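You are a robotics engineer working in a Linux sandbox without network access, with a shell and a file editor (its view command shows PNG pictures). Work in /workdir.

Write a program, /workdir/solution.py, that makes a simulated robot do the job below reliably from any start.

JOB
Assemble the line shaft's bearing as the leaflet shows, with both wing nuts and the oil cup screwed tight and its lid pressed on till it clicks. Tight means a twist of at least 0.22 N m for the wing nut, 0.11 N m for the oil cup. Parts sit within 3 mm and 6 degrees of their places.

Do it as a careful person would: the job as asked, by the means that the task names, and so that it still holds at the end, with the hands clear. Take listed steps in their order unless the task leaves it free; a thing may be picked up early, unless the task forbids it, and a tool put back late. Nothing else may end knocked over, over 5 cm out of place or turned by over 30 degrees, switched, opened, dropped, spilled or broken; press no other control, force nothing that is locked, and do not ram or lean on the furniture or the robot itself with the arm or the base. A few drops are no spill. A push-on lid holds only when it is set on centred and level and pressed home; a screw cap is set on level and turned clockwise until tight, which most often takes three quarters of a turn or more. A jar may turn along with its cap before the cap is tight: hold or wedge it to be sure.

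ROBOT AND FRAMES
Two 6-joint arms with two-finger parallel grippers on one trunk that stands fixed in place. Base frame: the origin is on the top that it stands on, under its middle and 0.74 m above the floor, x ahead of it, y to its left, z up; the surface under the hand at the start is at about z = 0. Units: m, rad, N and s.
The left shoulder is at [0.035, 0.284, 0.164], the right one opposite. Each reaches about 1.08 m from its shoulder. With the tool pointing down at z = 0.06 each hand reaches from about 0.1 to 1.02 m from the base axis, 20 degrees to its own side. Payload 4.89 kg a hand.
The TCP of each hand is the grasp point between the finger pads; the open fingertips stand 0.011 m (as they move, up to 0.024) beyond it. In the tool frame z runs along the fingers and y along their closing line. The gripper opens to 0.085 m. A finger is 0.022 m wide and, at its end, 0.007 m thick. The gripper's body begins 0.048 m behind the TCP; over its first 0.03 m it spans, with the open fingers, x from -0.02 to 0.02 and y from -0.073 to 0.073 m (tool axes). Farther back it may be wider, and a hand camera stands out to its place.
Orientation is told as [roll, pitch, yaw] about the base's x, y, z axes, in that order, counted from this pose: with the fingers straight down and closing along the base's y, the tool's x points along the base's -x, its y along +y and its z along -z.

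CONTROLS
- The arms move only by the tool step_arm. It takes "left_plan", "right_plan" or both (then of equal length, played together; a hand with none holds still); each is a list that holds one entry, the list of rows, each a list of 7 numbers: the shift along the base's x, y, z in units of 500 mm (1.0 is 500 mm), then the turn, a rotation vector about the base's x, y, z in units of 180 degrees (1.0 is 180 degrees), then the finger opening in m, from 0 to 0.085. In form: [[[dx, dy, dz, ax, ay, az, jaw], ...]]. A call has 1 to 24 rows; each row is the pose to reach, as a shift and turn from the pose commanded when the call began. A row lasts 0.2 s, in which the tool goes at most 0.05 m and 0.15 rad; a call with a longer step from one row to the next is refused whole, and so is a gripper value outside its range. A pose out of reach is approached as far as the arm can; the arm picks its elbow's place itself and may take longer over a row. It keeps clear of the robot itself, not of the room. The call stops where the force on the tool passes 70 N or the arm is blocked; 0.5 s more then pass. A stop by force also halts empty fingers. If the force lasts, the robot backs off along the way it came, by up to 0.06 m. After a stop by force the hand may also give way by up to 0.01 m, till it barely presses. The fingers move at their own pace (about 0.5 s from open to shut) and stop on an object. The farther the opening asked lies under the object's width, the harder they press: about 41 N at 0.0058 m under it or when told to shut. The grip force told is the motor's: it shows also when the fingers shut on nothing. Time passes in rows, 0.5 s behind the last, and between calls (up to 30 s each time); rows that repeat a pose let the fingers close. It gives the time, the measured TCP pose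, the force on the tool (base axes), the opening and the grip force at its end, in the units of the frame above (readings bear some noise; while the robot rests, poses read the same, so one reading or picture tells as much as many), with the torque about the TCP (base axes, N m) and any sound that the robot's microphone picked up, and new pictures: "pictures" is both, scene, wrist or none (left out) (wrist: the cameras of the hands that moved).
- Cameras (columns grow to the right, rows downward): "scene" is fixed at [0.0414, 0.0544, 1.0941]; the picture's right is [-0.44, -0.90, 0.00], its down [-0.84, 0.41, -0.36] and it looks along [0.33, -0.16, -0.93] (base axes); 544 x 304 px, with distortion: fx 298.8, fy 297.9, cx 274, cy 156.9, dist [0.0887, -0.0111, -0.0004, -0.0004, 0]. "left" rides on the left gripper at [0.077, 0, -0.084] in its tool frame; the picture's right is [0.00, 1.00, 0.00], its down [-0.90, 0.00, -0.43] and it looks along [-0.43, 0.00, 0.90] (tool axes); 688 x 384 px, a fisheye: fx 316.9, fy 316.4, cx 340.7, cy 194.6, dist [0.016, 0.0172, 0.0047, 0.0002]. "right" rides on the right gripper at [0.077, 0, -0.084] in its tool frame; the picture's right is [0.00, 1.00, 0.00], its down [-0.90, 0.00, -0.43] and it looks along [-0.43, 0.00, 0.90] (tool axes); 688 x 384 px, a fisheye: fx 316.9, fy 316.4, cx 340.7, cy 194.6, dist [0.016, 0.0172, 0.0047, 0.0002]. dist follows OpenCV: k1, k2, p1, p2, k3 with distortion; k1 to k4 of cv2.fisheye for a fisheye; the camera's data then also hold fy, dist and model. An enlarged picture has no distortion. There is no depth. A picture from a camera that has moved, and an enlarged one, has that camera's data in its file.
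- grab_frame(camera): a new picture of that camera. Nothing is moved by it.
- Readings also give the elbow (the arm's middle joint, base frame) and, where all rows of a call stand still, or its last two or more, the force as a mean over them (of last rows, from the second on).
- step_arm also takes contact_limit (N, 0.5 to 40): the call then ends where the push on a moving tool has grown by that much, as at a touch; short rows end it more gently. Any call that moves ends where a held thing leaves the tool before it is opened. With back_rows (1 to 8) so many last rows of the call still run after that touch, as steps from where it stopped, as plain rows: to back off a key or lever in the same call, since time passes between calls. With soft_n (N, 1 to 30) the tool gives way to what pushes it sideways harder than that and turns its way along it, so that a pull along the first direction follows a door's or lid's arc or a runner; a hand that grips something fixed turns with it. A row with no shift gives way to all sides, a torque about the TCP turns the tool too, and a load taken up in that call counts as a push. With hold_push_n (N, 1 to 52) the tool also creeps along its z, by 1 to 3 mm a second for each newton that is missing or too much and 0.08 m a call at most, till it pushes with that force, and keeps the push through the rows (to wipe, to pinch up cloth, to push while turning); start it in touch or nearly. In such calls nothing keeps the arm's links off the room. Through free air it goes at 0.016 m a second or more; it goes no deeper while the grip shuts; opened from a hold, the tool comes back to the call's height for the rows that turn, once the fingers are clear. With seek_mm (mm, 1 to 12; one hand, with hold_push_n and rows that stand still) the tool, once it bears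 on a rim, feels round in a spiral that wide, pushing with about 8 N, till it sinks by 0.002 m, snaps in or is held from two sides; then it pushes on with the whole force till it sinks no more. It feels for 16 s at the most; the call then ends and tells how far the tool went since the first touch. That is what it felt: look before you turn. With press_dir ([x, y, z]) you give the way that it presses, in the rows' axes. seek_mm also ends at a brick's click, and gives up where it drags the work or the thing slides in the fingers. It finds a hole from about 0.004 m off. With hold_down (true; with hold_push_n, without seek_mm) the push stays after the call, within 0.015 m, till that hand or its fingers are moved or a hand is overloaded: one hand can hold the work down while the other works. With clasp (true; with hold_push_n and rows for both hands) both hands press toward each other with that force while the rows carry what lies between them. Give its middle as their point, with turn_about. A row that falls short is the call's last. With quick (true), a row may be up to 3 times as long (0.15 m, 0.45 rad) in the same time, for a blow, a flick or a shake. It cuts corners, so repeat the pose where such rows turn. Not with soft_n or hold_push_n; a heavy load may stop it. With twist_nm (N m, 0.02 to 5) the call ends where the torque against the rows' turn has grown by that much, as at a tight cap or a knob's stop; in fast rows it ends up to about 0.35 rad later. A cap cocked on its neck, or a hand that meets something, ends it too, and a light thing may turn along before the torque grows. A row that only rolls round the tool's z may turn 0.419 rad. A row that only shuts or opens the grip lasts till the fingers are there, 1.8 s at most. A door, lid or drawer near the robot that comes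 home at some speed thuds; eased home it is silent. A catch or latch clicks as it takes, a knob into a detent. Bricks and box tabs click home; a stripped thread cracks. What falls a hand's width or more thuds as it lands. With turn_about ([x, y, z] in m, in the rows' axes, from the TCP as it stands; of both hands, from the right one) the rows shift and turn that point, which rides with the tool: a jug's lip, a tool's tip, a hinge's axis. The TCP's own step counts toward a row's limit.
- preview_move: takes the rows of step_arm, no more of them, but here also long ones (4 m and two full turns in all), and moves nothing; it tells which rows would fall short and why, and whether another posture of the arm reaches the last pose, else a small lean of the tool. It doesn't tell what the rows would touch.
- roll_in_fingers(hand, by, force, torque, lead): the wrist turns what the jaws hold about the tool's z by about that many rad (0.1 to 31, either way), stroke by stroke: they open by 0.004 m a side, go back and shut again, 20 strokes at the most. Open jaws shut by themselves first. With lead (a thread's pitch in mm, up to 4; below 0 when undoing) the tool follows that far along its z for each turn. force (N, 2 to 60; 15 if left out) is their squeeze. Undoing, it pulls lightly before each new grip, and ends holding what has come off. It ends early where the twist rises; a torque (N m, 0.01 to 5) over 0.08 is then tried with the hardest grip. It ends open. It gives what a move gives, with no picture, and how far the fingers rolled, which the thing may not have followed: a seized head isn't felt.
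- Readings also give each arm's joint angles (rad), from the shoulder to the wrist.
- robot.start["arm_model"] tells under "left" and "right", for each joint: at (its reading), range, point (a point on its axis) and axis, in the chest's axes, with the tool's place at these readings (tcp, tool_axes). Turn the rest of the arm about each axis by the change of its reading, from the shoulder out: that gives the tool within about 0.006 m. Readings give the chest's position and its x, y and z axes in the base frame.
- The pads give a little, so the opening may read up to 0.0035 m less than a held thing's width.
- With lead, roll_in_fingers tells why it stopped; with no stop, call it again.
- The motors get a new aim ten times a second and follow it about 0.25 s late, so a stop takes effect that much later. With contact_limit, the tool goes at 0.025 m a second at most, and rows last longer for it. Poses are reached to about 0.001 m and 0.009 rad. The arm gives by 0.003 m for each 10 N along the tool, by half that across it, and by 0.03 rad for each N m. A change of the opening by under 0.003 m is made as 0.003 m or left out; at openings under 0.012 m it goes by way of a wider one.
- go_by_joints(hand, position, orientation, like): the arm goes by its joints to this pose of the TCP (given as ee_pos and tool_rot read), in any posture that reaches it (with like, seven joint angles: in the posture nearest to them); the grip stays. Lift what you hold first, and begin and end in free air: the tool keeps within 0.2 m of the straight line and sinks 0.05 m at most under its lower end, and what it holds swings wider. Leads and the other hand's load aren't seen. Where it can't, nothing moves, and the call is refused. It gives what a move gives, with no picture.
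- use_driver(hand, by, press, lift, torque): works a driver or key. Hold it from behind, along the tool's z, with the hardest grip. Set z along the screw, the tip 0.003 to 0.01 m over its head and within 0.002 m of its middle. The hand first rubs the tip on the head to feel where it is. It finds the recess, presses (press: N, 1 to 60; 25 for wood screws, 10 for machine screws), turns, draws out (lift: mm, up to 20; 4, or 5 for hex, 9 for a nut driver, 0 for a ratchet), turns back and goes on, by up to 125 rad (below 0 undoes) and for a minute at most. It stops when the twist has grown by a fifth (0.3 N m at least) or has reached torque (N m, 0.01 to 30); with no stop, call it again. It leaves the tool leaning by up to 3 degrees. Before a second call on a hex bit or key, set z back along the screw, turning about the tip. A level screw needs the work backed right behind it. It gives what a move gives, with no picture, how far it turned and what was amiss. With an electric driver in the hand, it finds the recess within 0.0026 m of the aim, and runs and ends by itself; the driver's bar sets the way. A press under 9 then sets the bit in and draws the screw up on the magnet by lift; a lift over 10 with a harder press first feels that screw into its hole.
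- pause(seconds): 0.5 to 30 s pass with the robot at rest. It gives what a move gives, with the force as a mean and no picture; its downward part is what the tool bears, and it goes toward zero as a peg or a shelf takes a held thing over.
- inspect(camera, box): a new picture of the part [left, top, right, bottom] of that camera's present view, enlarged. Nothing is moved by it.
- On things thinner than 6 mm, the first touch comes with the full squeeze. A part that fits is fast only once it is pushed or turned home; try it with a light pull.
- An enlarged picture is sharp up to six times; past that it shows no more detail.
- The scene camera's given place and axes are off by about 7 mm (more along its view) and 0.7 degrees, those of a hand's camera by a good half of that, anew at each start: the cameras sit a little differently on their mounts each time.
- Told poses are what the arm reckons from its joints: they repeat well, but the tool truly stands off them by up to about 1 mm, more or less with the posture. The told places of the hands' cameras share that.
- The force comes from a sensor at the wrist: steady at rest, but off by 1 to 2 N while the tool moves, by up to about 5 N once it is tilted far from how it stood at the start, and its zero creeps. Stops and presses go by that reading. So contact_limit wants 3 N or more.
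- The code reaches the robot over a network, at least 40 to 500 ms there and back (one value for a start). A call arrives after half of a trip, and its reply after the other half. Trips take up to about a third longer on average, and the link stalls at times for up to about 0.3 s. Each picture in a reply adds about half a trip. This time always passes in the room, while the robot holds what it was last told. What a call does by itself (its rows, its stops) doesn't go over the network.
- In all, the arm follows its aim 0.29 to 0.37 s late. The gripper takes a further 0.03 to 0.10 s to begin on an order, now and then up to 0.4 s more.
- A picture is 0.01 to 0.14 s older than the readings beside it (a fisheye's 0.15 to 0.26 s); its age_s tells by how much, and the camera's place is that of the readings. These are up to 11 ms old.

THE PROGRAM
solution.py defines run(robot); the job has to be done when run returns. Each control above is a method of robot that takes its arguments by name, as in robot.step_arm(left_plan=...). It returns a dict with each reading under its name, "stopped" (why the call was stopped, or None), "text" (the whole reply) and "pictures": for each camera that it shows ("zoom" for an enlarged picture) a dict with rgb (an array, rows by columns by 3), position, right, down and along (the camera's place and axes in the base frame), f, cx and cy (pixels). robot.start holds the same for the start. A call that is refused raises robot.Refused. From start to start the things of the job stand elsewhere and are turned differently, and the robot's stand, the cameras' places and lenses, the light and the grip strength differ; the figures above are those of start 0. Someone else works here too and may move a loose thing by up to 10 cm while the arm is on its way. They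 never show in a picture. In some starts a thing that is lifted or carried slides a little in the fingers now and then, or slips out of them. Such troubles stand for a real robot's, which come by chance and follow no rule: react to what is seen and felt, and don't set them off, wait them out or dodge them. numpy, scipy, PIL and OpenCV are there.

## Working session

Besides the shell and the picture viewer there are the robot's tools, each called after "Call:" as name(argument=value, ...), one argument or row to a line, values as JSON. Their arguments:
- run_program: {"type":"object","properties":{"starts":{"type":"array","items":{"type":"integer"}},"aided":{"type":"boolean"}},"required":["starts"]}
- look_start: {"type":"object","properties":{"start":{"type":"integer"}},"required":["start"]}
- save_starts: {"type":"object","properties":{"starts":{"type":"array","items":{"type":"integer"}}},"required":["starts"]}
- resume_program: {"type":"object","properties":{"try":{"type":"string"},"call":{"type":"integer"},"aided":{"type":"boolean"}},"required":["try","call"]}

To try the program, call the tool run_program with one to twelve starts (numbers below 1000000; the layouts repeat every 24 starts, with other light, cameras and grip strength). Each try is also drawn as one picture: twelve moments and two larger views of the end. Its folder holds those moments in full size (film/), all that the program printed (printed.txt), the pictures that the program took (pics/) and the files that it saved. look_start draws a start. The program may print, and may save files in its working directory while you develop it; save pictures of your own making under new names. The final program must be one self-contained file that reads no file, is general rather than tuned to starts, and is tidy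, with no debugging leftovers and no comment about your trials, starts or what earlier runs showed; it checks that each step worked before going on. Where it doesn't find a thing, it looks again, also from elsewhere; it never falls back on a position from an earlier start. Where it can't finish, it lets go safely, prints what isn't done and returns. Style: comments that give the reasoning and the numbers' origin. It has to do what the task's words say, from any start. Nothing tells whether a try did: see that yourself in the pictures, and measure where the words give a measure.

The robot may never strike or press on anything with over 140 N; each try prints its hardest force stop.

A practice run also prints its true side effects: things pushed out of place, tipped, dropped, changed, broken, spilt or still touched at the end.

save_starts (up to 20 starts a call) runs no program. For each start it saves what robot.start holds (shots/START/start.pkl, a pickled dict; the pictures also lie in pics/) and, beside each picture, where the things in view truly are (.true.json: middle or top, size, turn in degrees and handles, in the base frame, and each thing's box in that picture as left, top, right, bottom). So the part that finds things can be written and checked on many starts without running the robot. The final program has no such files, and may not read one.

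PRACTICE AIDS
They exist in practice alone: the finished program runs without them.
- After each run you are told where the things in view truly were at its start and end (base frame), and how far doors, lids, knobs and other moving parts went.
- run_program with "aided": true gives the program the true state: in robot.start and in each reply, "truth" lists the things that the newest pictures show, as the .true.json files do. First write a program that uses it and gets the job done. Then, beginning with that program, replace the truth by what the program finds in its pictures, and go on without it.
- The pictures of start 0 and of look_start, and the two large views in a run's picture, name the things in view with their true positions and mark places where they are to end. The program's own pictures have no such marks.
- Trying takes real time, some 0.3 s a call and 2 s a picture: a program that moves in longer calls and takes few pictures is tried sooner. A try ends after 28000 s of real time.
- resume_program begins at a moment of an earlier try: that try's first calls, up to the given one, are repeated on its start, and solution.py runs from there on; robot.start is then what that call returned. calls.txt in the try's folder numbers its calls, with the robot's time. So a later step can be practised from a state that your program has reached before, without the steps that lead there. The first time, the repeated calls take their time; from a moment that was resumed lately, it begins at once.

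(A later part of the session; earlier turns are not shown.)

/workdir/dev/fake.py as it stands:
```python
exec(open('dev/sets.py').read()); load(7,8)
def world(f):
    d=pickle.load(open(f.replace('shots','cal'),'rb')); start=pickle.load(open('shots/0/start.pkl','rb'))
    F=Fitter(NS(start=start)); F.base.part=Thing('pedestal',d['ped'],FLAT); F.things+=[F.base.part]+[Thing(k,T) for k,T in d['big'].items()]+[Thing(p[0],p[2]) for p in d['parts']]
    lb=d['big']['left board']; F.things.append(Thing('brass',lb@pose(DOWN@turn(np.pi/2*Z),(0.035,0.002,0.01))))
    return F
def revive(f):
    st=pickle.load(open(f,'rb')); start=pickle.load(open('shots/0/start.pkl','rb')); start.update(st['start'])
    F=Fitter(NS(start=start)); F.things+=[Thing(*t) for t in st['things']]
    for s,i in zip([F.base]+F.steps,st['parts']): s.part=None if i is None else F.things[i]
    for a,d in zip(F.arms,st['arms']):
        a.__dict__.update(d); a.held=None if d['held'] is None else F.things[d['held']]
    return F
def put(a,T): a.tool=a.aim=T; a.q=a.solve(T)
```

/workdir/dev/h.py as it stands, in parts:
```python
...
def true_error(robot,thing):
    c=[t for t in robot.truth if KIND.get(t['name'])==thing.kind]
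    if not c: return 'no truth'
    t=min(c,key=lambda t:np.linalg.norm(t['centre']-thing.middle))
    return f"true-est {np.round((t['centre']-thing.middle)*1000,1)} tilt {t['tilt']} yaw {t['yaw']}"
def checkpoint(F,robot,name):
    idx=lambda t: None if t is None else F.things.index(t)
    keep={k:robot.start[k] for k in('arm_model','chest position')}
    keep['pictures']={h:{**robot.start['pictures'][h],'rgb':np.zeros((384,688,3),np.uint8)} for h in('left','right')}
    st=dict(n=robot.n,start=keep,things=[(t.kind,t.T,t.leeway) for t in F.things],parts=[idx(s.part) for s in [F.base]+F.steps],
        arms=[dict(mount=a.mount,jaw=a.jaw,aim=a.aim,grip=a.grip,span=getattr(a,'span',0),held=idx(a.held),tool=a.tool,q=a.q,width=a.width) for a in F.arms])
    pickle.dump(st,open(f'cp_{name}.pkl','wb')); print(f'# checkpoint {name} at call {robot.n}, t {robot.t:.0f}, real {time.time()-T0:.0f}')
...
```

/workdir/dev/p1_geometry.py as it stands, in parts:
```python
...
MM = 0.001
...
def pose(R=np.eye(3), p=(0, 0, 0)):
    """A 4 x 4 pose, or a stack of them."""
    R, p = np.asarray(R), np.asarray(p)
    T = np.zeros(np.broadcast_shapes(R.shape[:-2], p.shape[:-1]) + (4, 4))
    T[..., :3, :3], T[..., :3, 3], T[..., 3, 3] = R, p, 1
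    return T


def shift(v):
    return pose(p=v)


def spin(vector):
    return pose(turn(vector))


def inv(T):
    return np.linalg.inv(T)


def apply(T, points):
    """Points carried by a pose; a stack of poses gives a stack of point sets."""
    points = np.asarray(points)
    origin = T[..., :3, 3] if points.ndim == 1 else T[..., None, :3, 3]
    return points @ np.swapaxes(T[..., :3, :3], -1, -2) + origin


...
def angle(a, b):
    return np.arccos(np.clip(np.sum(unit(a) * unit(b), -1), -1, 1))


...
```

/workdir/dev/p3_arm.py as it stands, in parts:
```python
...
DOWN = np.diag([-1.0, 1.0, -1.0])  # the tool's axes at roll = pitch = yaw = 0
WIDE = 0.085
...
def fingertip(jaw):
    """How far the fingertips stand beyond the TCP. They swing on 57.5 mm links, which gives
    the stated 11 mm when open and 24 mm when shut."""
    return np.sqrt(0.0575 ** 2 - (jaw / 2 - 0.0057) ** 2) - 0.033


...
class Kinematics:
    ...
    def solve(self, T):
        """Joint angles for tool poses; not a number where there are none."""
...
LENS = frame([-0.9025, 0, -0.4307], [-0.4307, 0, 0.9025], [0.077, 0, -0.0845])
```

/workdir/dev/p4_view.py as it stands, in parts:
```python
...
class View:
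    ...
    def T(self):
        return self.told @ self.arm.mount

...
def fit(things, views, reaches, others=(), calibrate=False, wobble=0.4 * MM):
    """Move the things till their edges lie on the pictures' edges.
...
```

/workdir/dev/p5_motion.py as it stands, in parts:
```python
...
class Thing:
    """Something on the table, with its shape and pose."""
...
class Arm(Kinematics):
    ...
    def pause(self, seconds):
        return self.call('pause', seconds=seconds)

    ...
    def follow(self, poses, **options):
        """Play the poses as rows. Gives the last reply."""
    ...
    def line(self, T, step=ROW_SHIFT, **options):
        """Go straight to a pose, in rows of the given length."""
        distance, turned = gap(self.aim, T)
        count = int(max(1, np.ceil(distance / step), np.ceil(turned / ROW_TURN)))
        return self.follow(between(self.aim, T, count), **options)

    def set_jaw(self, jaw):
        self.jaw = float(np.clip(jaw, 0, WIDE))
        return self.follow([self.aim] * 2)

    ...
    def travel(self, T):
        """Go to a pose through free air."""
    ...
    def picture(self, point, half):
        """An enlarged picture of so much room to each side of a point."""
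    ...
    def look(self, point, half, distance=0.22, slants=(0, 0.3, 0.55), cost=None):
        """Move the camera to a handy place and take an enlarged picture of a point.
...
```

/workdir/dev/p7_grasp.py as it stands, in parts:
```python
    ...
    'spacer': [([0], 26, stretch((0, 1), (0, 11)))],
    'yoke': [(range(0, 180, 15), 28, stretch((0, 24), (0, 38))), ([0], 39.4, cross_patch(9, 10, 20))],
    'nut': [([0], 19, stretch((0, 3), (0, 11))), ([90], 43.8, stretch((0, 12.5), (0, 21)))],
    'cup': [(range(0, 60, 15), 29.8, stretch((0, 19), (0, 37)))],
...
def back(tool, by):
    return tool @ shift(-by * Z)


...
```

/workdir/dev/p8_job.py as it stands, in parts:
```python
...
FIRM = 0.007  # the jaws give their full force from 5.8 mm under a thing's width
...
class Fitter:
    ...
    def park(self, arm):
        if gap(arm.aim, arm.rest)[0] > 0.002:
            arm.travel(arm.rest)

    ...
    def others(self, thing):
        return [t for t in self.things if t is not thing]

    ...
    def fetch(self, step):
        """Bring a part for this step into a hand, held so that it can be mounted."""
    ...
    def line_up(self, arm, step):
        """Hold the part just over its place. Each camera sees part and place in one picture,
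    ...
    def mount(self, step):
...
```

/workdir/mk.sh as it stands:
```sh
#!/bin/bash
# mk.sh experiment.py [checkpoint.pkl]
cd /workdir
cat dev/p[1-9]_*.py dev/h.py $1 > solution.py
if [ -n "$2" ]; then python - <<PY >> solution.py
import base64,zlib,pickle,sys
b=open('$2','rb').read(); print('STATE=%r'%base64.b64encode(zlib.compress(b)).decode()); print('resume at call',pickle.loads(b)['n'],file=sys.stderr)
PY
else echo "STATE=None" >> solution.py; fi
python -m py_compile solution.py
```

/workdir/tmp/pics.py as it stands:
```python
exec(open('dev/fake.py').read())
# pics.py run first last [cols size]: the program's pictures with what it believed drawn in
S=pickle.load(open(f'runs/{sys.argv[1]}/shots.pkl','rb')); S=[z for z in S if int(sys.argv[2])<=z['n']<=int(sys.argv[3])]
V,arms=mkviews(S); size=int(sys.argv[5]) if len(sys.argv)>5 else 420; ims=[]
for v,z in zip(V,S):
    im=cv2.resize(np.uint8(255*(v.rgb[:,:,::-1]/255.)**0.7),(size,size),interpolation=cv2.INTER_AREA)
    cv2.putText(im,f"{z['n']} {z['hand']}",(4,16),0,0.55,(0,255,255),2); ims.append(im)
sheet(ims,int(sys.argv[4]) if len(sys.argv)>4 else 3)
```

View /workdir/runs/015_start108/film.png

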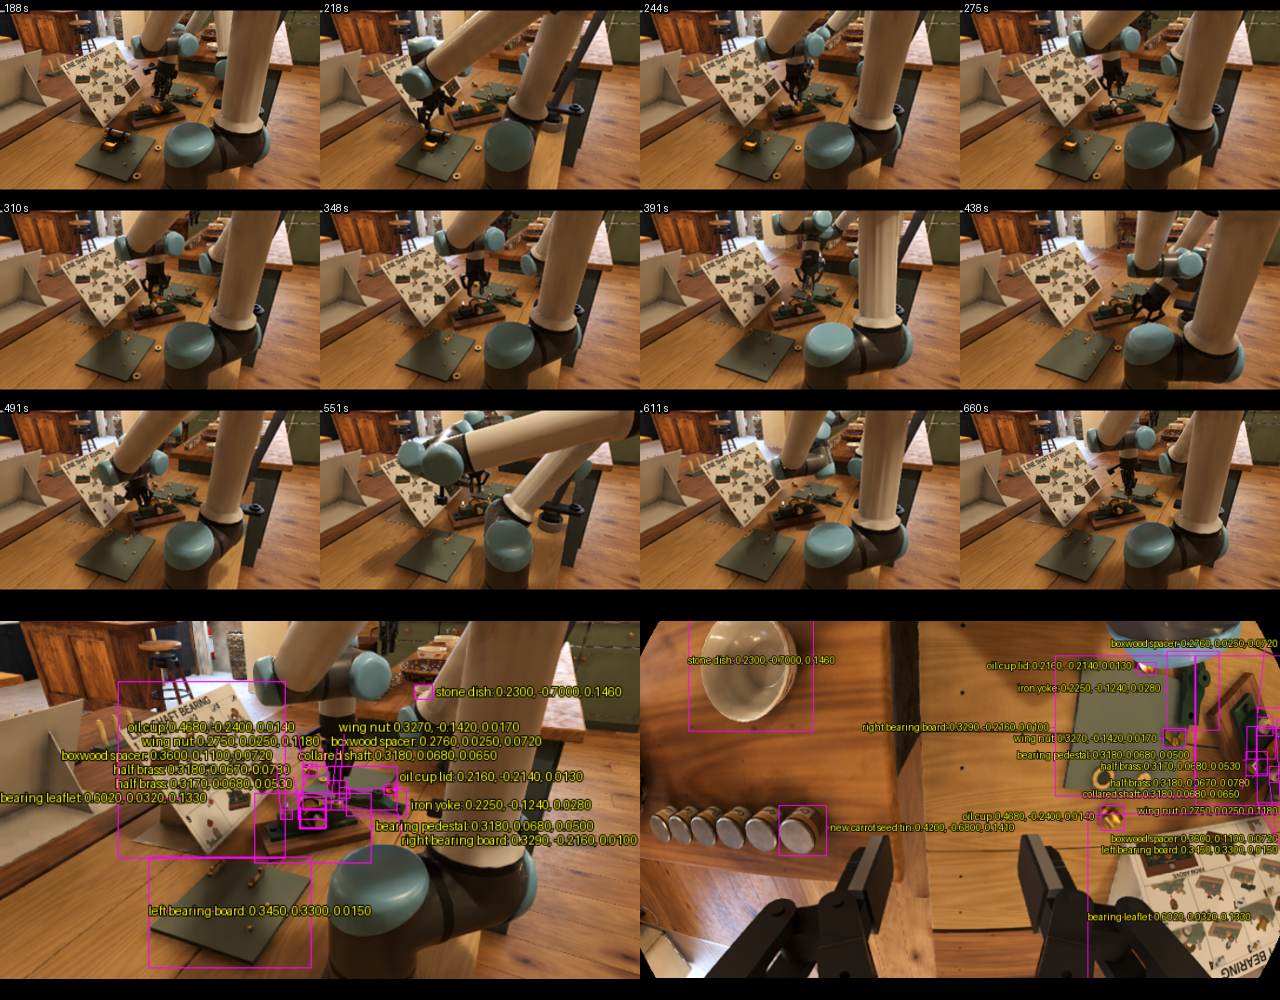

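```bash
cd /workdir; grep -v inspect runs/014_start108/log.txt | tail -26 | head -14 | cut -c1-150; sed -n '262,275p' runs/014_start108/calls.txt | tr '\n' ';'; echo; sed -n '262,275p' runs/015_start108/calls.txt | tr '\n' ';';  head -3 runs/015_start108/log.txt | cut -c1-200; tail -4 runs/014_start108/log.txt | cut -c1-250
```

```text
253 t496.3 step_arm left_plan=6 | [0.3601 0.1208 0.1439] F[0.1 0.8 0.7] M[-0.09 -0.02 -0.01] w0.0316 g0.0
254 t498.0 pause seconds=1.0 | [0.3601 0.1208 0.1438] F[0.  0.8 0.5] M[-0.09 -0.03 -0.01] w0.0316 g0.0 | [ 0.4101 -0.0123  0.1889] F[ 1.7 -2.1 -1. ] M
257 t502.6 step_arm left_plan=13 | [0.3301 0.5001 0.3304] F[-0.4 -0.4 -0.2] M[ 0.08 -0.06  0.02] w0.0316 g0.1
258 t505.0 step_arm right_plan=7 | [ 0.3076 -0.1412  0.1253] F[ 0.  -1.   0.2] M[ 0.11  0.   -0.05] w0.0853 g0.0
259 t506.8 pause seconds=1.0 | [0.3301 0.5001 0.3303] F[-0.2 -0.3 -0.3] M[ 0.06 -0.02  0.01] w0.0316 g0.0 | [ 0.3075 -0.1411  0.1251] F[ 0.6 -1.   0.2
261 t510.4 step_arm right_plan=11 | [ 0.272  -0.1156  0.1464] F[0.2 0.1 0.1] M[-0.03 -0.01 -0.02] w0.0853 g0.1
262 t512.2 pause seconds=1.0 | [0.3302 0.5001 0.3303] F[-0.1 -0.2 -0.2] M[ 0.06 -0.02  0.01] w0.0316 g0.0 | [ 0.2719 -0.1157  0.1464] F[0.1 0.  0.1] M
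264 t521.3 step_arm right_plan=14 | [ 0.2152 -0.1246  0.1034] F[ 1.3  0.2 -0.4] M[-0.03  0.14  0.01] w0.0853 g0.1
265 t523.1 pause seconds=1.0 | [0.3302 0.5001 0.3303] F[-0.3 -0.3  0. ] M[ 0.06 -0.04  0.01] w0.0316 g0.0 | [ 0.2151 -0.1251  0.1034] F[ 1.3  0.4 -0.5
267 t525.2 step_arm right_plan=2 | [ 0.2151 -0.1251  0.1034] F[ 1.4  0.4 -0.3] M[-0.04  0.16  0.01] w0.0396 g0.1
268 t526.4 step_arm right_plan=1 | [ 0.2183 -0.1247  0.0791] F[ 0.6  0.3 -0.3] M[-0.05  0.03  0.01] w0.0396 g0.2
269 t529.1 step_arm right_plan=9 contact_limit=6 | [ 0.2209 -0.1244  0.0538] F[0.6 0.4 0. ] M[-0.04  0.08  0.01] w0.0396 g0.0
270 t530.6 step_arm right_plan=2 | [ 0.2208 -0.1245  0.054 ] F[0.7 0.7 0. ] M[-0.08  0.1   0.01] w0.0276 g25.7
271 t532.0 pause seconds=0.5 | [0.3302 0.5001 0.3303] F[-0.2 -0.5 -0.2] M[ 0.09 -0.02  0.01] w0.0316 g0.1 | [ 0.2208 -0.1245  0.054 ] F[0.7 0.6 0. ] M
262 512.2 s pause;263 512.4 s inspect;264 521.3 s step_arm;265 523.1 s pause;266 523.4 s inspect;267 525.2 s step_arm;268 526.4 s step_arm;269 529.1 s step_arm;270 530.6 s step_arm;271 532.0 s pause;272 533.9 s step_arm;273 539.2 s step_arm;274 542.1 s step_arm;275 546.4 s step_arm;
262 512.2 s pause;263 512.4 s inspect;264 521.3 s step_arm;265 523.1 s pause;266 523.4 s inspect;267 525.2 s step_arm;268 526.4 s step_arm;269 529.1 s step_arm;270 530.6 s step_arm;271 532.0 s pause;272 533.7 s step_arm;273 539.0 s step_arm;274 542.0 s step_arm;275 546.2 s step_arm;290 t570.6 step_arm left_plan=15 | [0.3303 0.5001 0.3307] F[-0.1  0.3  0. ] M[-0.04 -0.05  0.04] w0.0316 g0.1
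291 t573.3 step_arm right_plan=8 | [ 0.2627 -0.1484  0.106 ] F[-0.9  0.2  0.7] M[ 0.03 -0.12  0.1 ] w0.0336 g0.0
292 t575.0 pause seconds=1.0 | [0.3302 0.5002 0.3304] F[-0.4 -0.1  0. ] M[ 0.02 -0.06  0.02] w0.0316 g0.0 | [ 0.2627 -0.1484  0.1061] F[-0.7  0.1  0.5] M[ 0.03 -0.09  0.08] w0.0336 g0.0
286 t562.3 step_arm right_plan=6 | [0.3187 0.0661 0.174 ] F[ 0.3  0.2 -0.4] M[-0.01  0.02  0.  ] w0.0344 g0.0
287 t564.0 pause seconds=1.0 | [0.3177 0.1868 0.2234] F[3.7 3.5 4.4] M[ 0.23  0.26 -0.39] w0.0316 g0.0 | [0.3187 0.0661 0.1739] F[ 0.4  0.  -0.6] M[0.03 0.03 0.  ] w0.0344 g0.0
288 inspect left
289 inspect right
```

```bash
cd /workdir; cat > dev/e2.py <<'EOF'
def about(T,axis_point,a): return shift(axis_point)@spin(a*Z)@shift(-axis_point)@T
def experiment(F,robot):
    if not F.steps[5].part: F.mount(F.steps[5]); checkpoint(F,robot,'5')
    step=F.steps[6]; F.shunned=[]
    arm=F.fetch(step); 
    F.line_up(arm,step); print(true_error(robot,arm.held)); 
    arm.other.line(back(arm.other.aim,0.08)); F.park(arm.other)
    checkpoint(F,robot,'lined')
    robot.verbose=True
    z0=arm.tool[2,3]-step.hover; print('final tool z',z0,'q',arm.q); c=arm.held.T[:3,3].copy()
    arm.line(about(arm.aim,c,3.0))
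    arm.line(shift(-0.012*Z)@arm.aim,0.002,contact_limit=4)
    arm.pause(0.5)
    for k in range(5):
        r=arm.follow([about(arm.aim,c,-0.2*(i+1)) for i in range(5)],hold_push_n=5,twist_nm=0.25); arm.aim=pose(arm.aim[:3,:3],[*arm.aim[:2,3],arm.tool[2,3]]); print('above',arm.tool[2,3]-z0)
        if r['stopped']: break
    print(r['text'])
    checkpoint(F,robot,'turned')
EOF
./mk.sh dev/e2.py runs/014_start108/cp_4.pkl
```

```text
resume at call 256
```

Call:
resume_program(
  try="014_start108",
  call=256,
  aided=true,
)

```text
start 108: the program ran to its end; ended at 680 s after 100 calls; force stops 0; side effects: pb nut1 is still touched; picture: runs/016_start108/film.png
truly, at the start (base frame, m): bearing pedestal middle [0.318, 0.068, 0.05], turned -134.0 degrees; half brass middle [0.459, 0.415, 0.016], turned 172.0 degrees; half brass middle [0.38, 0.333, 0.023], turned 91.0 degrees; collared shaft middle [0.387, 0.27, 0.029], turned -89.0 degrees; boxwood spacer middle [0.217, 0.261, 0.006], turned 150.0 degrees; boxwood spacer middle [0.222, 0.409, 0.006], turned 76.0 degrees; iron yoke middle [0.225, -0.124, 0.028], turned 1.0 degrees; wing nut middle [0.327, -0.142, 0.017], turned -92.0 degrees; wing nut middle [0.263, -0.244, 0.017], turned -104.0 degrees; oil cup middle [0.468, -0.24, 0.014], turned -2.0 degrees; oil cup lid middle [0.216, -0.214, 0.013], turned -20.0 degrees; bearing leaflet middle [0.602, 0.032, 0.133], turned -84.0 degrees; right bearing board middle [0.329, -0.216, 0.01], turned -92.0 degrees; left bearing board middle [0.345, 0.33, 0.015], turned -89.0 degrees
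truly, at the end (base frame, m): bearing pedestal middle [0.318, 0.068, 0.05], turned -134.0 degrees; half brass middle [0.317, 0.068, 0.053], turned -134.0 degrees; half brass middle [0.318, 0.067, 0.078], turned 46.0 degrees; collared shaft middle [0.317, 0.067, 0.065], turned -134.0 degrees; boxwood spacer middle [0.359, 0.11, 0.072], turned -121.0 degrees; boxwood spacer middle [0.275, 0.025, 0.072], turned -37.0 degrees; iron yoke middle [0.318, 0.067, 0.097], turned 46.0 degrees; wing nut middle [0.327, -0.142, 0.017], turned -92.0 degrees; wing nut middle [0.276, 0.025, 0.111], turned 0.0 degrees; oil cup middle [0.468, -0.24, 0.014], turned -2.0 degrees; oil cup lid middle [0.216, -0.214, 0.013], turned -20.0 degrees; new carrot seed tin middle [0.42, -0.68, 0.141], turned -74.0 degrees; right bearing board middle [0.329, -0.216, 0.01], turned -92.0 degrees; stone dish middle [0.23, -0.7, 0.146], turned -14.0 degrees; bearing leaflet middle [0.602, 0.032, 0.133], turned -84.0 degrees; left bearing board middle [0.345, 0.33, 0.015], turned -89.0 degrees
3 0.7716556396106806 [0.5 4.8]
   lower 0 0.00029999999999998084 [ 0.6  0.9 -4.4]
   placed yoke 0.8074035306764061 [ 0.3243 -0.0159 -0.7896] 0.0015933371742543959
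# checkpoint 5 at call 296, t 569, real 65
   line up 0 0.6831904047828807 [ 8.1 24.7]
   line up 1 0.6926479944891301 [ 1.3 34.2]
   line up 2 0.6925464284280992 [0.8 7.6]
   line up 3 0.692100031543024 [0.9 7.4]
true-est [ 0.7  1.5 -0.7] tilt 1 yaw -134.0
# checkpoint lined at call 351, t 669, real 154
final tool z 0.12169999999999999 q [ 0.761 -0.017  2.155  2.157  1.553 -1.559]
      352 t674.0 step_arm left_plan=21 | [0.2739 0.0234 0.1381] F[ 0.   0.  -0.5] M[ 0.   -0.01  0.  ] w0.0168 g17.2
      353 t675.2 step_arm left_plan=1 | [0.274  0.0234 0.1386] F[ 0.   0.1 -0.4] M[ 0.01 -0.02  0.05] w0.0168 g16.6
      354 t677.2 step_arm left_plan=7 contact_limit=4 | [0.2751 0.0233 0.132 ] F[2.4 2.7 1.6] M[-0.08 -0.12  0.01] w0.0164 g15.7 ["stopped in row 6 (left hand): the force on the tool changed by as much as was asked; the commanded pose now lies on the row's line, as far along as the tool got"]
      355 t678.5 pause seconds=0.5 | [0.2749 0.0232 0.1324] F[3.2 2.2 0.2] M[ 0.02 -0.09  0.01] w0.0164 g16.5 | [ 0.3303 -0.5007  0.3299] F[ 0.3  0.7 -0.6] M[-0.11  0.04  0.  ] w0.056 g0.0
      356 t680.1 step_arm left_plan=5 hold_push_n=5 twist_nm=0.25 | [0.2732 0.0222 0.1338] F[0.  0.3 1.5] M[-0.07  0.04  0.03] w0.012 g0.7 ['stopped in row 5 (left hand): the held thing left the tool; the commanded pose is now the measured one']
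above 0.012100000000000014
t: 680.1
left_ee_pos: [0.2732, 0.0222, 0.1338]
left_tool_rot: [0.021, -0.014, 0.147]
left_contact_force: [0.0, 0.3, 1.5]
left_torque: [-0.07, 0.04, 0.03]
left_gripper_width: 0.012
left_grip_force: 0.7
left_joint angles: [0.789, 0.012, 0.0, 2.131, 2.135, 1.593, 0.937]
left_elbow: [0.059, 0.412, 0.5888]
right_ee_pos: [0.3302, -0.5007, 0.3299]
right_tool_rot: [0.002, 0.0, 0.005]
right_contact_force: [0.3, 0.6, -0.8]
right_torque: [-0.08, 0.05, 0.0]
right_gripper_width: 0.056
right_grip_force: 0.0
right_joint angles: [-0.785, -0.599, 0.0, 2.023, 1.424, 1.569, -0.791]
right_elbow: [-0.1039, -0.2459, 0.5152]
left joints allow a turn about the tool's z of: [4.014, -2.094]
chest position: [-0.0001, 0.0001, 0.164]
chest axes: [[1.0, 0.0, 0.0], [0.0, 1.0, 0.0], [0.0, 0.0, 1.0]]
stopped in row 5 (left hand): the held thing left the tool; the commanded pose is now the measured one
# checkpoint turned at call 356, t 680, real 164
real 165 sim 680.1 pictures 28
```

```bash
cd /workdir; python tmp/pics.py 016_start108 305 350 4 400; grep -v inspect runs/016_start108/log.txt | awk '$1>=305 && $1<=345' | grep -v pause | cut -c1-150
```

```text
307 t593.4 step_arm right_plan=2 | [ 0.2647 -0.2449  0.0846] F[ 0.3  0.  -0.5] M[-0.03  0.04  0.  ] w0.0504 g0.0
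308 t594.5 step_arm right_plan=1 | [ 0.2612 -0.2441  0.0599] F[ 0.4 -0.1 -0.1] M[0.02 0.04 0.  ] w0.05 g0.0
309 t597.3 step_arm right_plan=9 contact_limit=6 | [ 0.258  -0.2433  0.0349] F[0.6 0.1 0. ] M[-0.03  0.05  0.02] w0.05 g0.1
310 t598.9 step_arm right_plan=2 | [ 0.2579 -0.2433  0.035 ] F[ 0.6 -0.2  0. ] M[0.01 0.06 0.  ] w0.044 g22.7
312 t602.1 step_arm right_plan=5 | [ 0.2579 -0.2436  0.0746] F[ 0.  -0.3 -0.9] M[ 0.04 -0.02 -0.03] w0.044 g22.4
313 t606.1 step_arm right_plan=15 | [ 0.287  -0.2094  0.1544] F[ 1.1 -2.3 -1.3] M[ 0.26  0.11 -0.02] w0.044 g22.9
314 t611.5 step_arm left_plan=21 | [ 0.3691 -0.0688  0.2293] F[ 2.4 -0.2  4. ] M[ 0.32  0.47 -0.18] w0.0853 g0.0
315 t613.4 step_arm left_plan=5 | [ 0.2451 -0.1353  0.1826] F[3.7 0.7 4.9] M[ 0.45  0.51 -0.4 ] w0.0853 g0.0
319 t617.4 step_arm right_plan=1 | [ 0.2871 -0.2091  0.154 ] F[ 0.9 -2.8 -1. ] M[ 0.26  0.07 -0.05] w0.044 g22.5
320 t619.1 step_arm left_plan=2 | [ 0.2453 -0.1352  0.1824] F[3.4 0.1 4.4] M[ 0.46  0.47 -0.33] w0.0312 g0.0
321 t621.1 step_arm left_plan=5 | [ 0.262  -0.1662  0.1622] F[3.3 1.2 4.3] M[ 0.36  0.47 -0.4 ] w0.0312 g0.1
325 t625.0 step_arm left_plan=1 | [ 0.2639 -0.1703  0.1602] F[3.1 0.2 4.1] M[ 0.4   0.45 -0.32] w0.0312 g0.0
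326 t627.7 step_arm left_plan=9 contact_limit=6 | [ 0.274  -0.1894  0.1477] F[3.4 0.9 5.2] M[ 0.46  0.52 -0.4 ] w0.0312 g0.1
327 t629.9 step_arm left_plan=2 | [ 0.2744 -0.189   0.1472] F[2.6 0.9 5.1] M[ 0.44  0.54 -0.42] w0.0176 g16.8
329 t632.8 step_arm right_plan=2 | [ 0.2872 -0.2093  0.1542] F[ 1.1 -2.7 -1.2] M[ 0.32  0.11 -0.01] w0.056 g0.0
330 t635.3 step_arm right_plan=8 | [ 0.3194 -0.2606  0.1893] F[ 0.8 -2.8 -0.8] M[ 0.27  0.1  -0.05] w0.056 g0.1
331 t639.6 step_arm right_plan=16 | [ 0.3296 -0.5006  0.3301] F[ 0.2  0.4 -1. ] M[-0.06  0.   -0.02] w0.056 g0.0
332 t642.7 step_arm left_plan=10 | [0.2756 0.0249 0.1466] F[ 0.4  0.3 -0.6] M[0.   0.06 0.04] w0.0168 g16.3
333 t646.7 step_arm right_plan=14 | [ 0.3289 -0.1193  0.1608] F[ 1.8 -3.1 -1.2] M[0.32 0.06 0.19] w0.056 g0.0
337 t651.1 step_arm left_plan=2 | [0.2764 0.0238 0.138 ] F[ 0.  -0.5  0.7] M[ 0.09 -0.03  0.04] w0.0168 g17.0
341 t655.0 step_arm left_plan=1 | [0.2746 0.0248 0.1391] F[ 0.2  0.4 -0.3] M[-0.02  0.02  0.  ] w0.0168 g16.7
345 t659.2 step_arm left_plan=1 | [0.2756 0.0251 0.1379] F[ 0.4  0.3 -0.8] M[-0.03  0.04  0.02] w0.0168 g16.9
```

View /workdir/tmp/v.png

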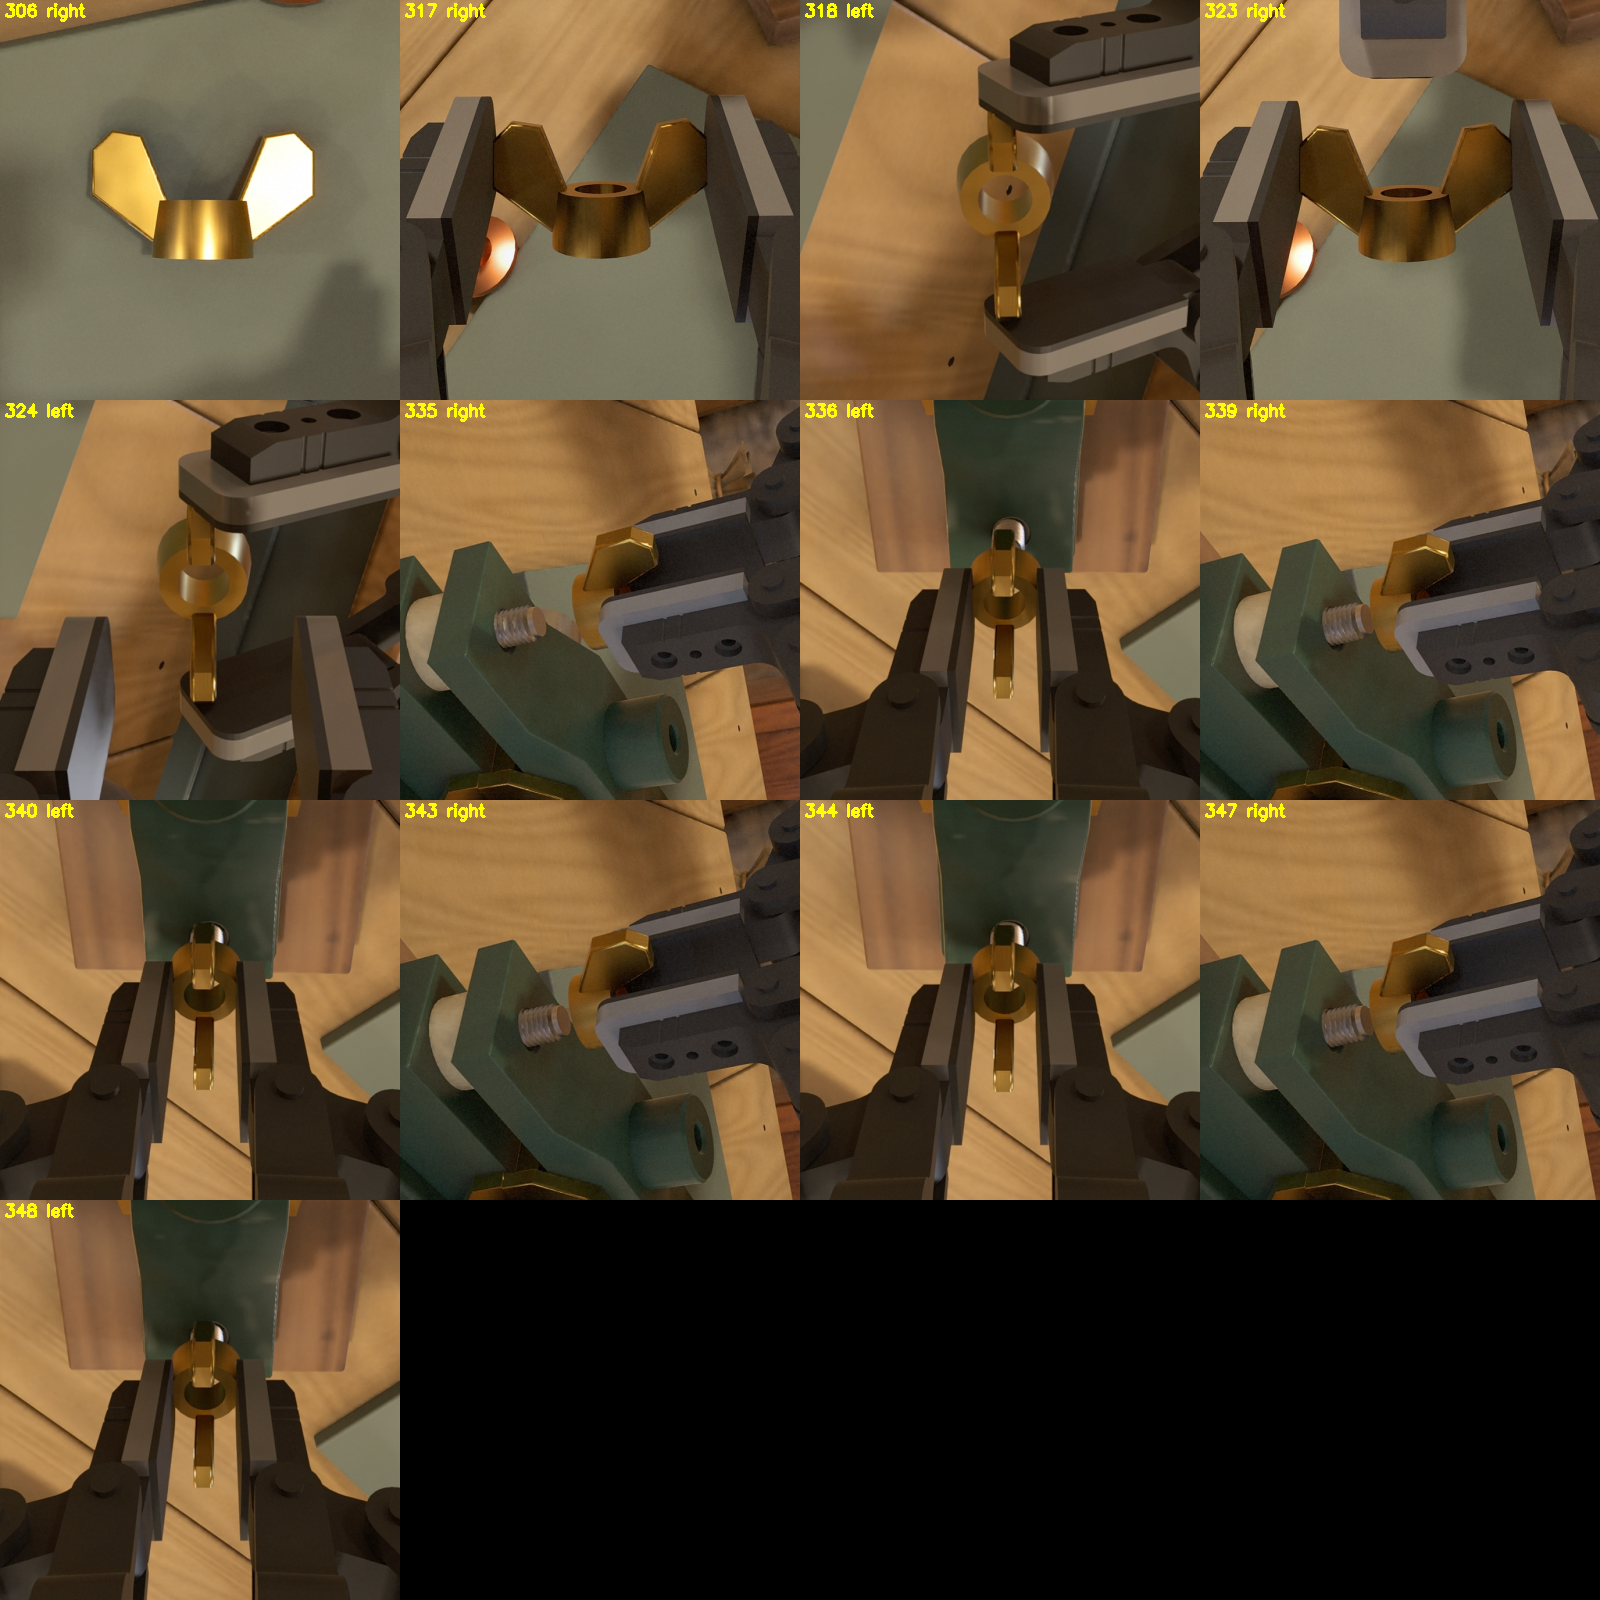

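```bash
cd /workdir; sed -i 's/^FIRM = 0.007.*/FIRM = 0.014  # asked for so much less than a thing'"'"'s width, the jaws give their full force/' dev/p8_job.py
cat > dev/e2.py <<'EOF'
def about(T,axis_point,a): return shift(axis_point)@spin(a*Z)@shift(-axis_point)@T
def experiment(F,robot):
    step=F.steps[6]; arm=F.arms[0]; nut=arm.held; arm.held=None; arm.aim=arm.tool
    arm.set_jaw(0.03); arm.line(shift(0.05*Z)@arm.aim,0.01); arm.jaw=WIDE
    top=shift(0.0096*Z)@step.target; p=apply(top,nut.shape.middle)
    views=[arm.look(p,0.05,slants=(0.55,))]; views.append(arm.look(p,0.05,slants=(0.55,),cost=lambda T:10.0*(angle(apply(T,LENS[:3,3])-p,views[0].eye-p)<0.7)))
    c=[Thing('nut',top@spin(a*Z)) for a in np.arange(12)*np.pi/12]
    for t in c: fit([t],views,np.array([4,3,2,1.5,1.2,1])*MM,F.others(nut))
    nut.T=max(c,key=lambda t:t.match).T; fit([nut,F.base.part],views,np.array([2,1.5,1.2,1])*MM,F.things)
    print(nut.match,true_error(robot,nut),inv(step.target)@nut.T)
    c=nut.T[:3,3].copy(); yaw=np.arctan2(nut.T[1,0],nut.T[0,0])
    tools=[shift(c+(0.012+fingertip(0.044))*Z)@spin((yaw+np.pi/2+k*np.pi)*Z)@pose(DOWN) for k in(0,1)]
    T=max(tools,key=lambda T:arm.solve(T)[5]); print([arm.solve(T)[5] for T in tools])
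    arm.jaw=0.056; arm.travel(back(T,0.04)); arm.line(T,0.003,contact_limit=6); robot.verbose=True
    arm.set_jaw(0.03); z0=arm.tool[2,3]
    for k in range(3):
        r=arm.follow([about(arm.aim,c,-0.2*(i+1)) for i in range(5)],twist_nm=0.25)
    arm.set_jaw(0.054); arm.line(about(arm.aim,c,3.0-1e-3)); print(true_error(robot,nut))
    robot.verbose=False; arm.line(about(arm.aim,c,0.14)); arm.set_jaw(0.03); robot.verbose=True
    for k in range(3):
        r=arm.follow([about(arm.aim,c,-0.2*(i+1)) for i in range(5)],twist_nm=0.25,hold_push_n=3); arm.aim=pose(arm.aim[:3,:3],[*arm.aim[:2,3],arm.tool[2,3]])
    arm.picture(c,0.05); print(true_error(robot,nut))
    checkpoint(F,robot,'turned')
EOF
./mk.sh dev/e2.py runs/016_start108/cp_turned.pkl
```

```text
resume at call 356
```

Call:
resume_program(
  try="016_start108",
  call=356,
  aided=true,
)

```text
start 108: the program ran to its end; ended at 699 s after 10 calls; force stops 0; side effects: none; picture: runs/017_start108/film.png
truly, at the start (base frame, m): bearing pedestal middle [0.318, 0.068, 0.05], turned -134.0 degrees; half brass middle [0.459, 0.415, 0.016], turned 172.0 degrees; half brass middle [0.38, 0.333, 0.023], turned 91.0 degrees; collared shaft middle [0.387, 0.27, 0.029], turned -89.0 degrees; boxwood spacer middle [0.217, 0.261, 0.006], turned 150.0 degrees; boxwood spacer middle [0.222, 0.409, 0.006], turned 76.0 degrees; iron yoke middle [0.225, -0.124, 0.028], turned 1.0 degrees; wing nut middle [0.327, -0.142, 0.017], turned -92.0 degrees; wing nut middle [0.263, -0.244, 0.017], turned -104.0 degrees; oil cup middle [0.468, -0.24, 0.014], turned -2.0 degrees; oil cup lid middle [0.216, -0.214, 0.013], turned -20.0 degrees; bearing leaflet middle [0.602, 0.032, 0.133], turned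 -84.0 degrees; right bearing board middle [0.329, -0.216, 0.01], turned -92.0 degrees; left bearing board middle [0.345, 0.33, 0.015], turned -89.0 degrees
truly, at the end (base frame, m): bearing pedestal middle [0.318, 0.068, 0.05], turned -134.0 degrees; half brass middle [0.317, 0.068, 0.053], turned -134.0 degrees; half brass middle [0.318, 0.067, 0.078], turned 46.0 degrees; collared shaft middle [0.317, 0.067, 0.065], turned -134.0 degrees; boxwood spacer middle [0.359, 0.11, 0.072], turned -121.0 degrees; boxwood spacer middle [0.275, 0.025, 0.072], turned -37.0 degrees; iron yoke middle [0.318, 0.067, 0.097], turned 46.0 degrees; wing nut middle [0.327, -0.142, 0.017], turned -92.0 degrees; wing nut middle [0.264, -0.241, 0.017], turned -107.0 degrees; oil cup middle [0.468, -0.24, 0.014], turned -2.0 degrees; oil cup lid middle [0.216, -0.214, 0.013], turned -20.0 degrees; new carrot seed tin middle [0.42, -0.68, 0.141], turned -74.0 degrees; stone dish middle [0.23, -0.7, 0.146], turned -14.0 degrees; right bearing board middle [0.329, -0.216, 0.01], turned -92.0 degrees; bearing leaflet middle [0.602, 0.032, 0.133], turned -84.0 degrees; left bearing board middle [0.345, 0.33, 0.015], turned -89.0 degrees
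truly, parts that move: cabbage seed drawer slides from 0 (shut) to 195 (open) mm: 0 at the start, 0 to 0 on the way, 0 at the end
0.14864068965342792 true-est [  54.9 -163.3  -97.8] tilt 112 yaw -92.0 [[ 0.9981  0.0236 -0.0568 -0.0031]
 [-0.0248  0.9995 -0.0203  0.0003]
 [ 0.0563  0.0217  0.9982  0.0123]
 [ 0.      0.      0.      1.    ]]
[np.float64(nan), np.float64(-0.020415318798757413)]
Traceback (most recent call last):
  File "solution.py", line 1762, in run
    try: experiment(F,robot)
         ~~~~~~~~~~^^^^^^^^^
  File "solution.py", line 1780, in experiment
    arm.jaw=0.056; arm.travel(back(T,0.04)); arm.line(T,0.003,contact_limit=6); robot.verbose=True
                   ~~~~~~~~~~^^^^^^^^^^^^^^
  File "solution.py", line 870, in travel
    raise Trouble(f'a pose is out of reach of the {self.name} arm')
<run_path>.Trouble: a pose is out of reach of the left arm
real 15 sim 698.5 pictures 2
```

```bash
cd /workdir
cat > dev/e2.py <<'EOF'
def about(T,axis_point,a): return shift(axis_point)@spin(a*Z)@shift(-axis_point)@T
def experiment(F,robot):
    for k in (3,4,5):
        if not F.steps[k].part: F.mount(F.steps[k]); checkpoint(F,robot,str(k))
    step=F.steps[6]; F.shunned=[]
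    arm=F.fetch(step); nut=arm.held
    F.line_up(arm,step); print(true_error(robot,arm.held),arm.grip[:3,3]); 
    arm.other.line(back(arm.other.aim,0.08)); F.park(arm.other)
    checkpoint(F,robot,'lined')
    robot.verbose=True
    z0=arm.tool[2,3]-step.hover; print('final tool z',z0,'q',arm.q); c=arm.held.T[:3,3].copy()
    arm.line(shift(-0.012*Z)@arm.aim,0.002,contact_limit=4)
    arm.pause(0.5); checkpoint(F,robot,'touch')
    for k in range(2):
        r=arm.follow([about(arm.aim,c,-0.2*(i+1)) for i in range(4)],twist_nm=0.25); print('above',arm.tool[2,3]-z0)
        if r['stopped']: break
    arm.line(shift(0.002*Z)@arm.aim,0.001,contact_limit=4); arm.pause(0.5)
    arm.picture(c,0.05); print(true_error(robot,nut))
    checkpoint(F,robot,'turned')
EOF
./mk.sh dev/e2.py runs/012_start101/cp_survey.pkl
```

```text
resume at call 50
```

Call:
resume_program(
  try="012_start101",
  call=50,
  aided=true,
)

```text
start 101: the program ran to its end; ended at 265 s after 91 calls; force stops 0; side effects: pb yoke is still touched; picture: runs/018_start101/film.png
truly, at the start (base frame, m): bearing pedestal middle [0.26, -0.068, 0.05], turned 3.0 degrees; half brass middle [0.188, 0.3, 0.013], turned 102.0 degrees; half brass middle [0.324, 0.175, 0.023], turned 90.0 degrees; collared shaft middle [0.396, 0.276, 0.023], turned 147.0 degrees; boxwood spacer middle [0.303, 0.08, 0.016], turned 118.0 degrees; boxwood spacer middle [0.222, 0.096, 0.016], turned 159.0 degrees; iron yoke middle [0.222, -0.378, 0.03], turned -23.0 degrees; wing nut middle [0.291, -0.491, 0.007], turned 24.0 degrees; wing nut middle [0.364, -0.451, 0.017], turned 13.0 degrees; oil cup middle [0.249, -0.234, 0.014], turned 109.0 degrees; oil cup lid middle [0.379, -0.262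, 0.022], turned -115.0 degrees; stone dish middle [0.18, -0.85, 0.146], turned -14.0 degrees; bearing leaflet middle [0.535, -0.076, 0.133], turned -87.0 degrees; new carrot seed tin middle [0.37, -0.83, 0.141], turned -74.0 degrees; left bearing board middle [0.289, 0.173, 0.015], turned -90.0 degrees
truly, at the end (base frame, m): bearing pedestal middle [0.26, -0.068, 0.05], turned 3.0 degrees; half brass middle [0.188, 0.3, 0.013], turned 102.0 degrees; half brass middle [0.324, 0.175, 0.023], turned 90.0 degrees; collared shaft middle [0.396, 0.276, 0.023], turned 147.0 degrees; boxwood spacer middle [0.2, -0.071, 0.072], turned 96.0 degrees; boxwood spacer middle [0.32, -0.066, 0.072], turned 152.0 degrees; iron yoke middle [0.261, -0.069, 0.136], turned 167.0 degrees; wing nut middle [0.291, -0.491, 0.007], turned 24.0 degrees; wing nut middle [0.364, -0.451, 0.017], turned 13.0 degrees; oil cup middle [0.249, -0.234, 0.014], turned 109.0 degrees; oil cup lid middle [0.379, -0.262, 0.022], turned -115.0 degrees; left bearing board middle [0.289, 0.173, 0.015], turned -90.0 degrees; bearing leaflet middle [0.535, -0.076, 0.133], turned -87.0 degrees; right bearing board middle [0.28, -0.365, 0.01], turned -90.0 degrees
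   line up 0 0.6490211812237184 [11.3 19.8]
   line up 1 0.6662430975936383 [0.4 7.2]
   lower 0 0.0005000000000000004 [-0.4  0.7  5.1]
   placed first spacer 0.7707775648095061 [-0.3044 -0.0622  0.7311] 0.000885943739518913
# checkpoint 3 at call 84, t 156, real 56
   line up 0 0.6796379178549168 [11.4  8.5]
   line up 1 0.6784108317236816 [0.5 6.8]
   lower 0 0.0007999999999999952 [-0.9  0.6  4.8]
   placed second spacer 0.7988867746752949 [ 0.7324 -0.4619  0.7953] 0.0012531771388171954
# checkpoint 4 at call 118, t 214, real 110
Traceback (most recent call last):
  File "solution.py", line 1762, in run
    try: experiment(F,robot)
         ~~~~~~~~~~^^^^^^^^^
  File "solution.py", line 1770, in experiment
    if not F.steps[k].part: F.mount(F.steps[k]); checkpoint(F,robot,str(k))
                            ~~~~~~~^^^^^^^^^^^^
  File "solution.py", line 1696, in mount
    half = self.line_up(arm, step)
  File "solution.py", line 1658, in line_up
    self.gauge(arm, views, [step.on.part])
    ~~~~~~~~~~^^^^^^^^^^^^^^^^^^^^^^^^^^^^
  File "solution.py", line 1590, in gauge
    raise Trouble(f'the {part.kind} is not seen in the hand')
<run_path>.Trouble: the yoke is not seen in the hand
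real 153 sim 264.5 pictures 23
```

```bash
cd /workdir; python tmp/pics.py 018_start101 119 150 3 450; grep -v inspect runs/018_start101/log.txt | awk '$1>=126' | grep -v pause | cut -c1-150
```

```text
126 t236.5 step_arm right_plan=21 | [ 0.244  -0.384   0.1089] F[ 0.6  0.  -0.1] M[-0.04  0.09 -0.01] w0.0853 g0.0
127 t238.0 step_arm right_plan=4 | [ 0.235  -0.3768  0.1056] F[ 0.2 -0.3  0. ] M[0.03 0.03 0.  ] w0.0853 g0.0
130 t241.3 step_arm right_plan=2 | [ 0.2351 -0.3769  0.1057] F[ 0.2 -0.1  0. ] M[-0.01  0.03  0.01] w0.0403 g0.1
131 t242.2 step_arm right_plan=1 | [ 0.2283 -0.3771  0.0819] F[ 0.2  0.1 -0.4] M[-0.03  0.05  0.01] w0.0403 g0.2
132 t244.6 step_arm right_plan=9 contact_limit=6 | [ 0.222  -0.3778  0.0575] F[ 0.4  0.  -0.1] M[-0.01  0.07  0.  ] w0.0403 g0.0
133 t245.9 step_arm right_plan=2 | [ 0.2218 -0.3778  0.0574] F[0.2 0.  0.1] M[ 0.02  0.02 -0.03] w0.0276 g21.0
135 t248.8 step_arm right_plan=5 | [ 0.2216 -0.3777  0.097 ] F[ 0.4 -0.1 -7. ] M[ 0.01  0.08 -0.02] w0.0276 g20.9
136 t253.8 step_arm right_plan=21 | [ 0.2967 -0.2522  0.1568] F[-0.1 -0.5 -6.6] M[ 0.03 -0.04  0.02] w0.026 g20.7
137 t258.0 step_arm right_plan=18 | [ 0.2591 -0.0693  0.1679] F[ 0.9 -0.1 -5.8] M[-0.01  0.16  0.04] w0.026 g21.1
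138 t262.9 step_arm left_plan=20 | [0.3394 0.0351 0.2072] F[0.4 0.3 0.3] M[ 0.   -0.02 -0.09] w0.0325 g0.1
```

View /workdir/tmp/v.png

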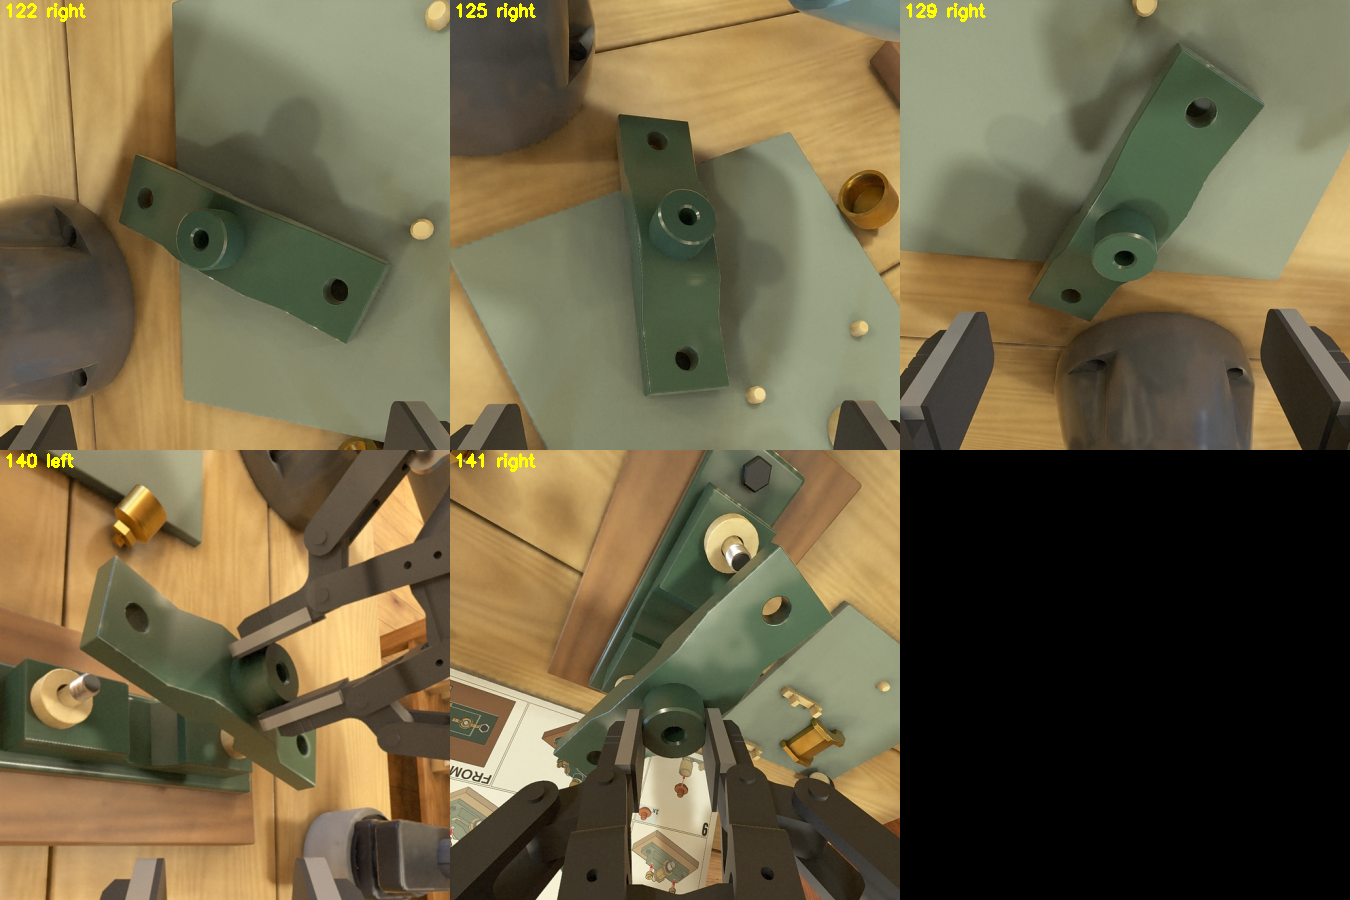

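```bash
cd /workdir; sed -i "s/'yoke': \[(range(0, 180, 15), 28,/'yoke': [(range(0, 180, 45), 27,/; s/'nut': \[(\[0\], 19,/'nut': [([0], 18.5,/" dev/p7_grasp.py; ./mk.sh dev/e2.py runs/018_start101/cp_4.pkl
```

```text
resume at call 118
```

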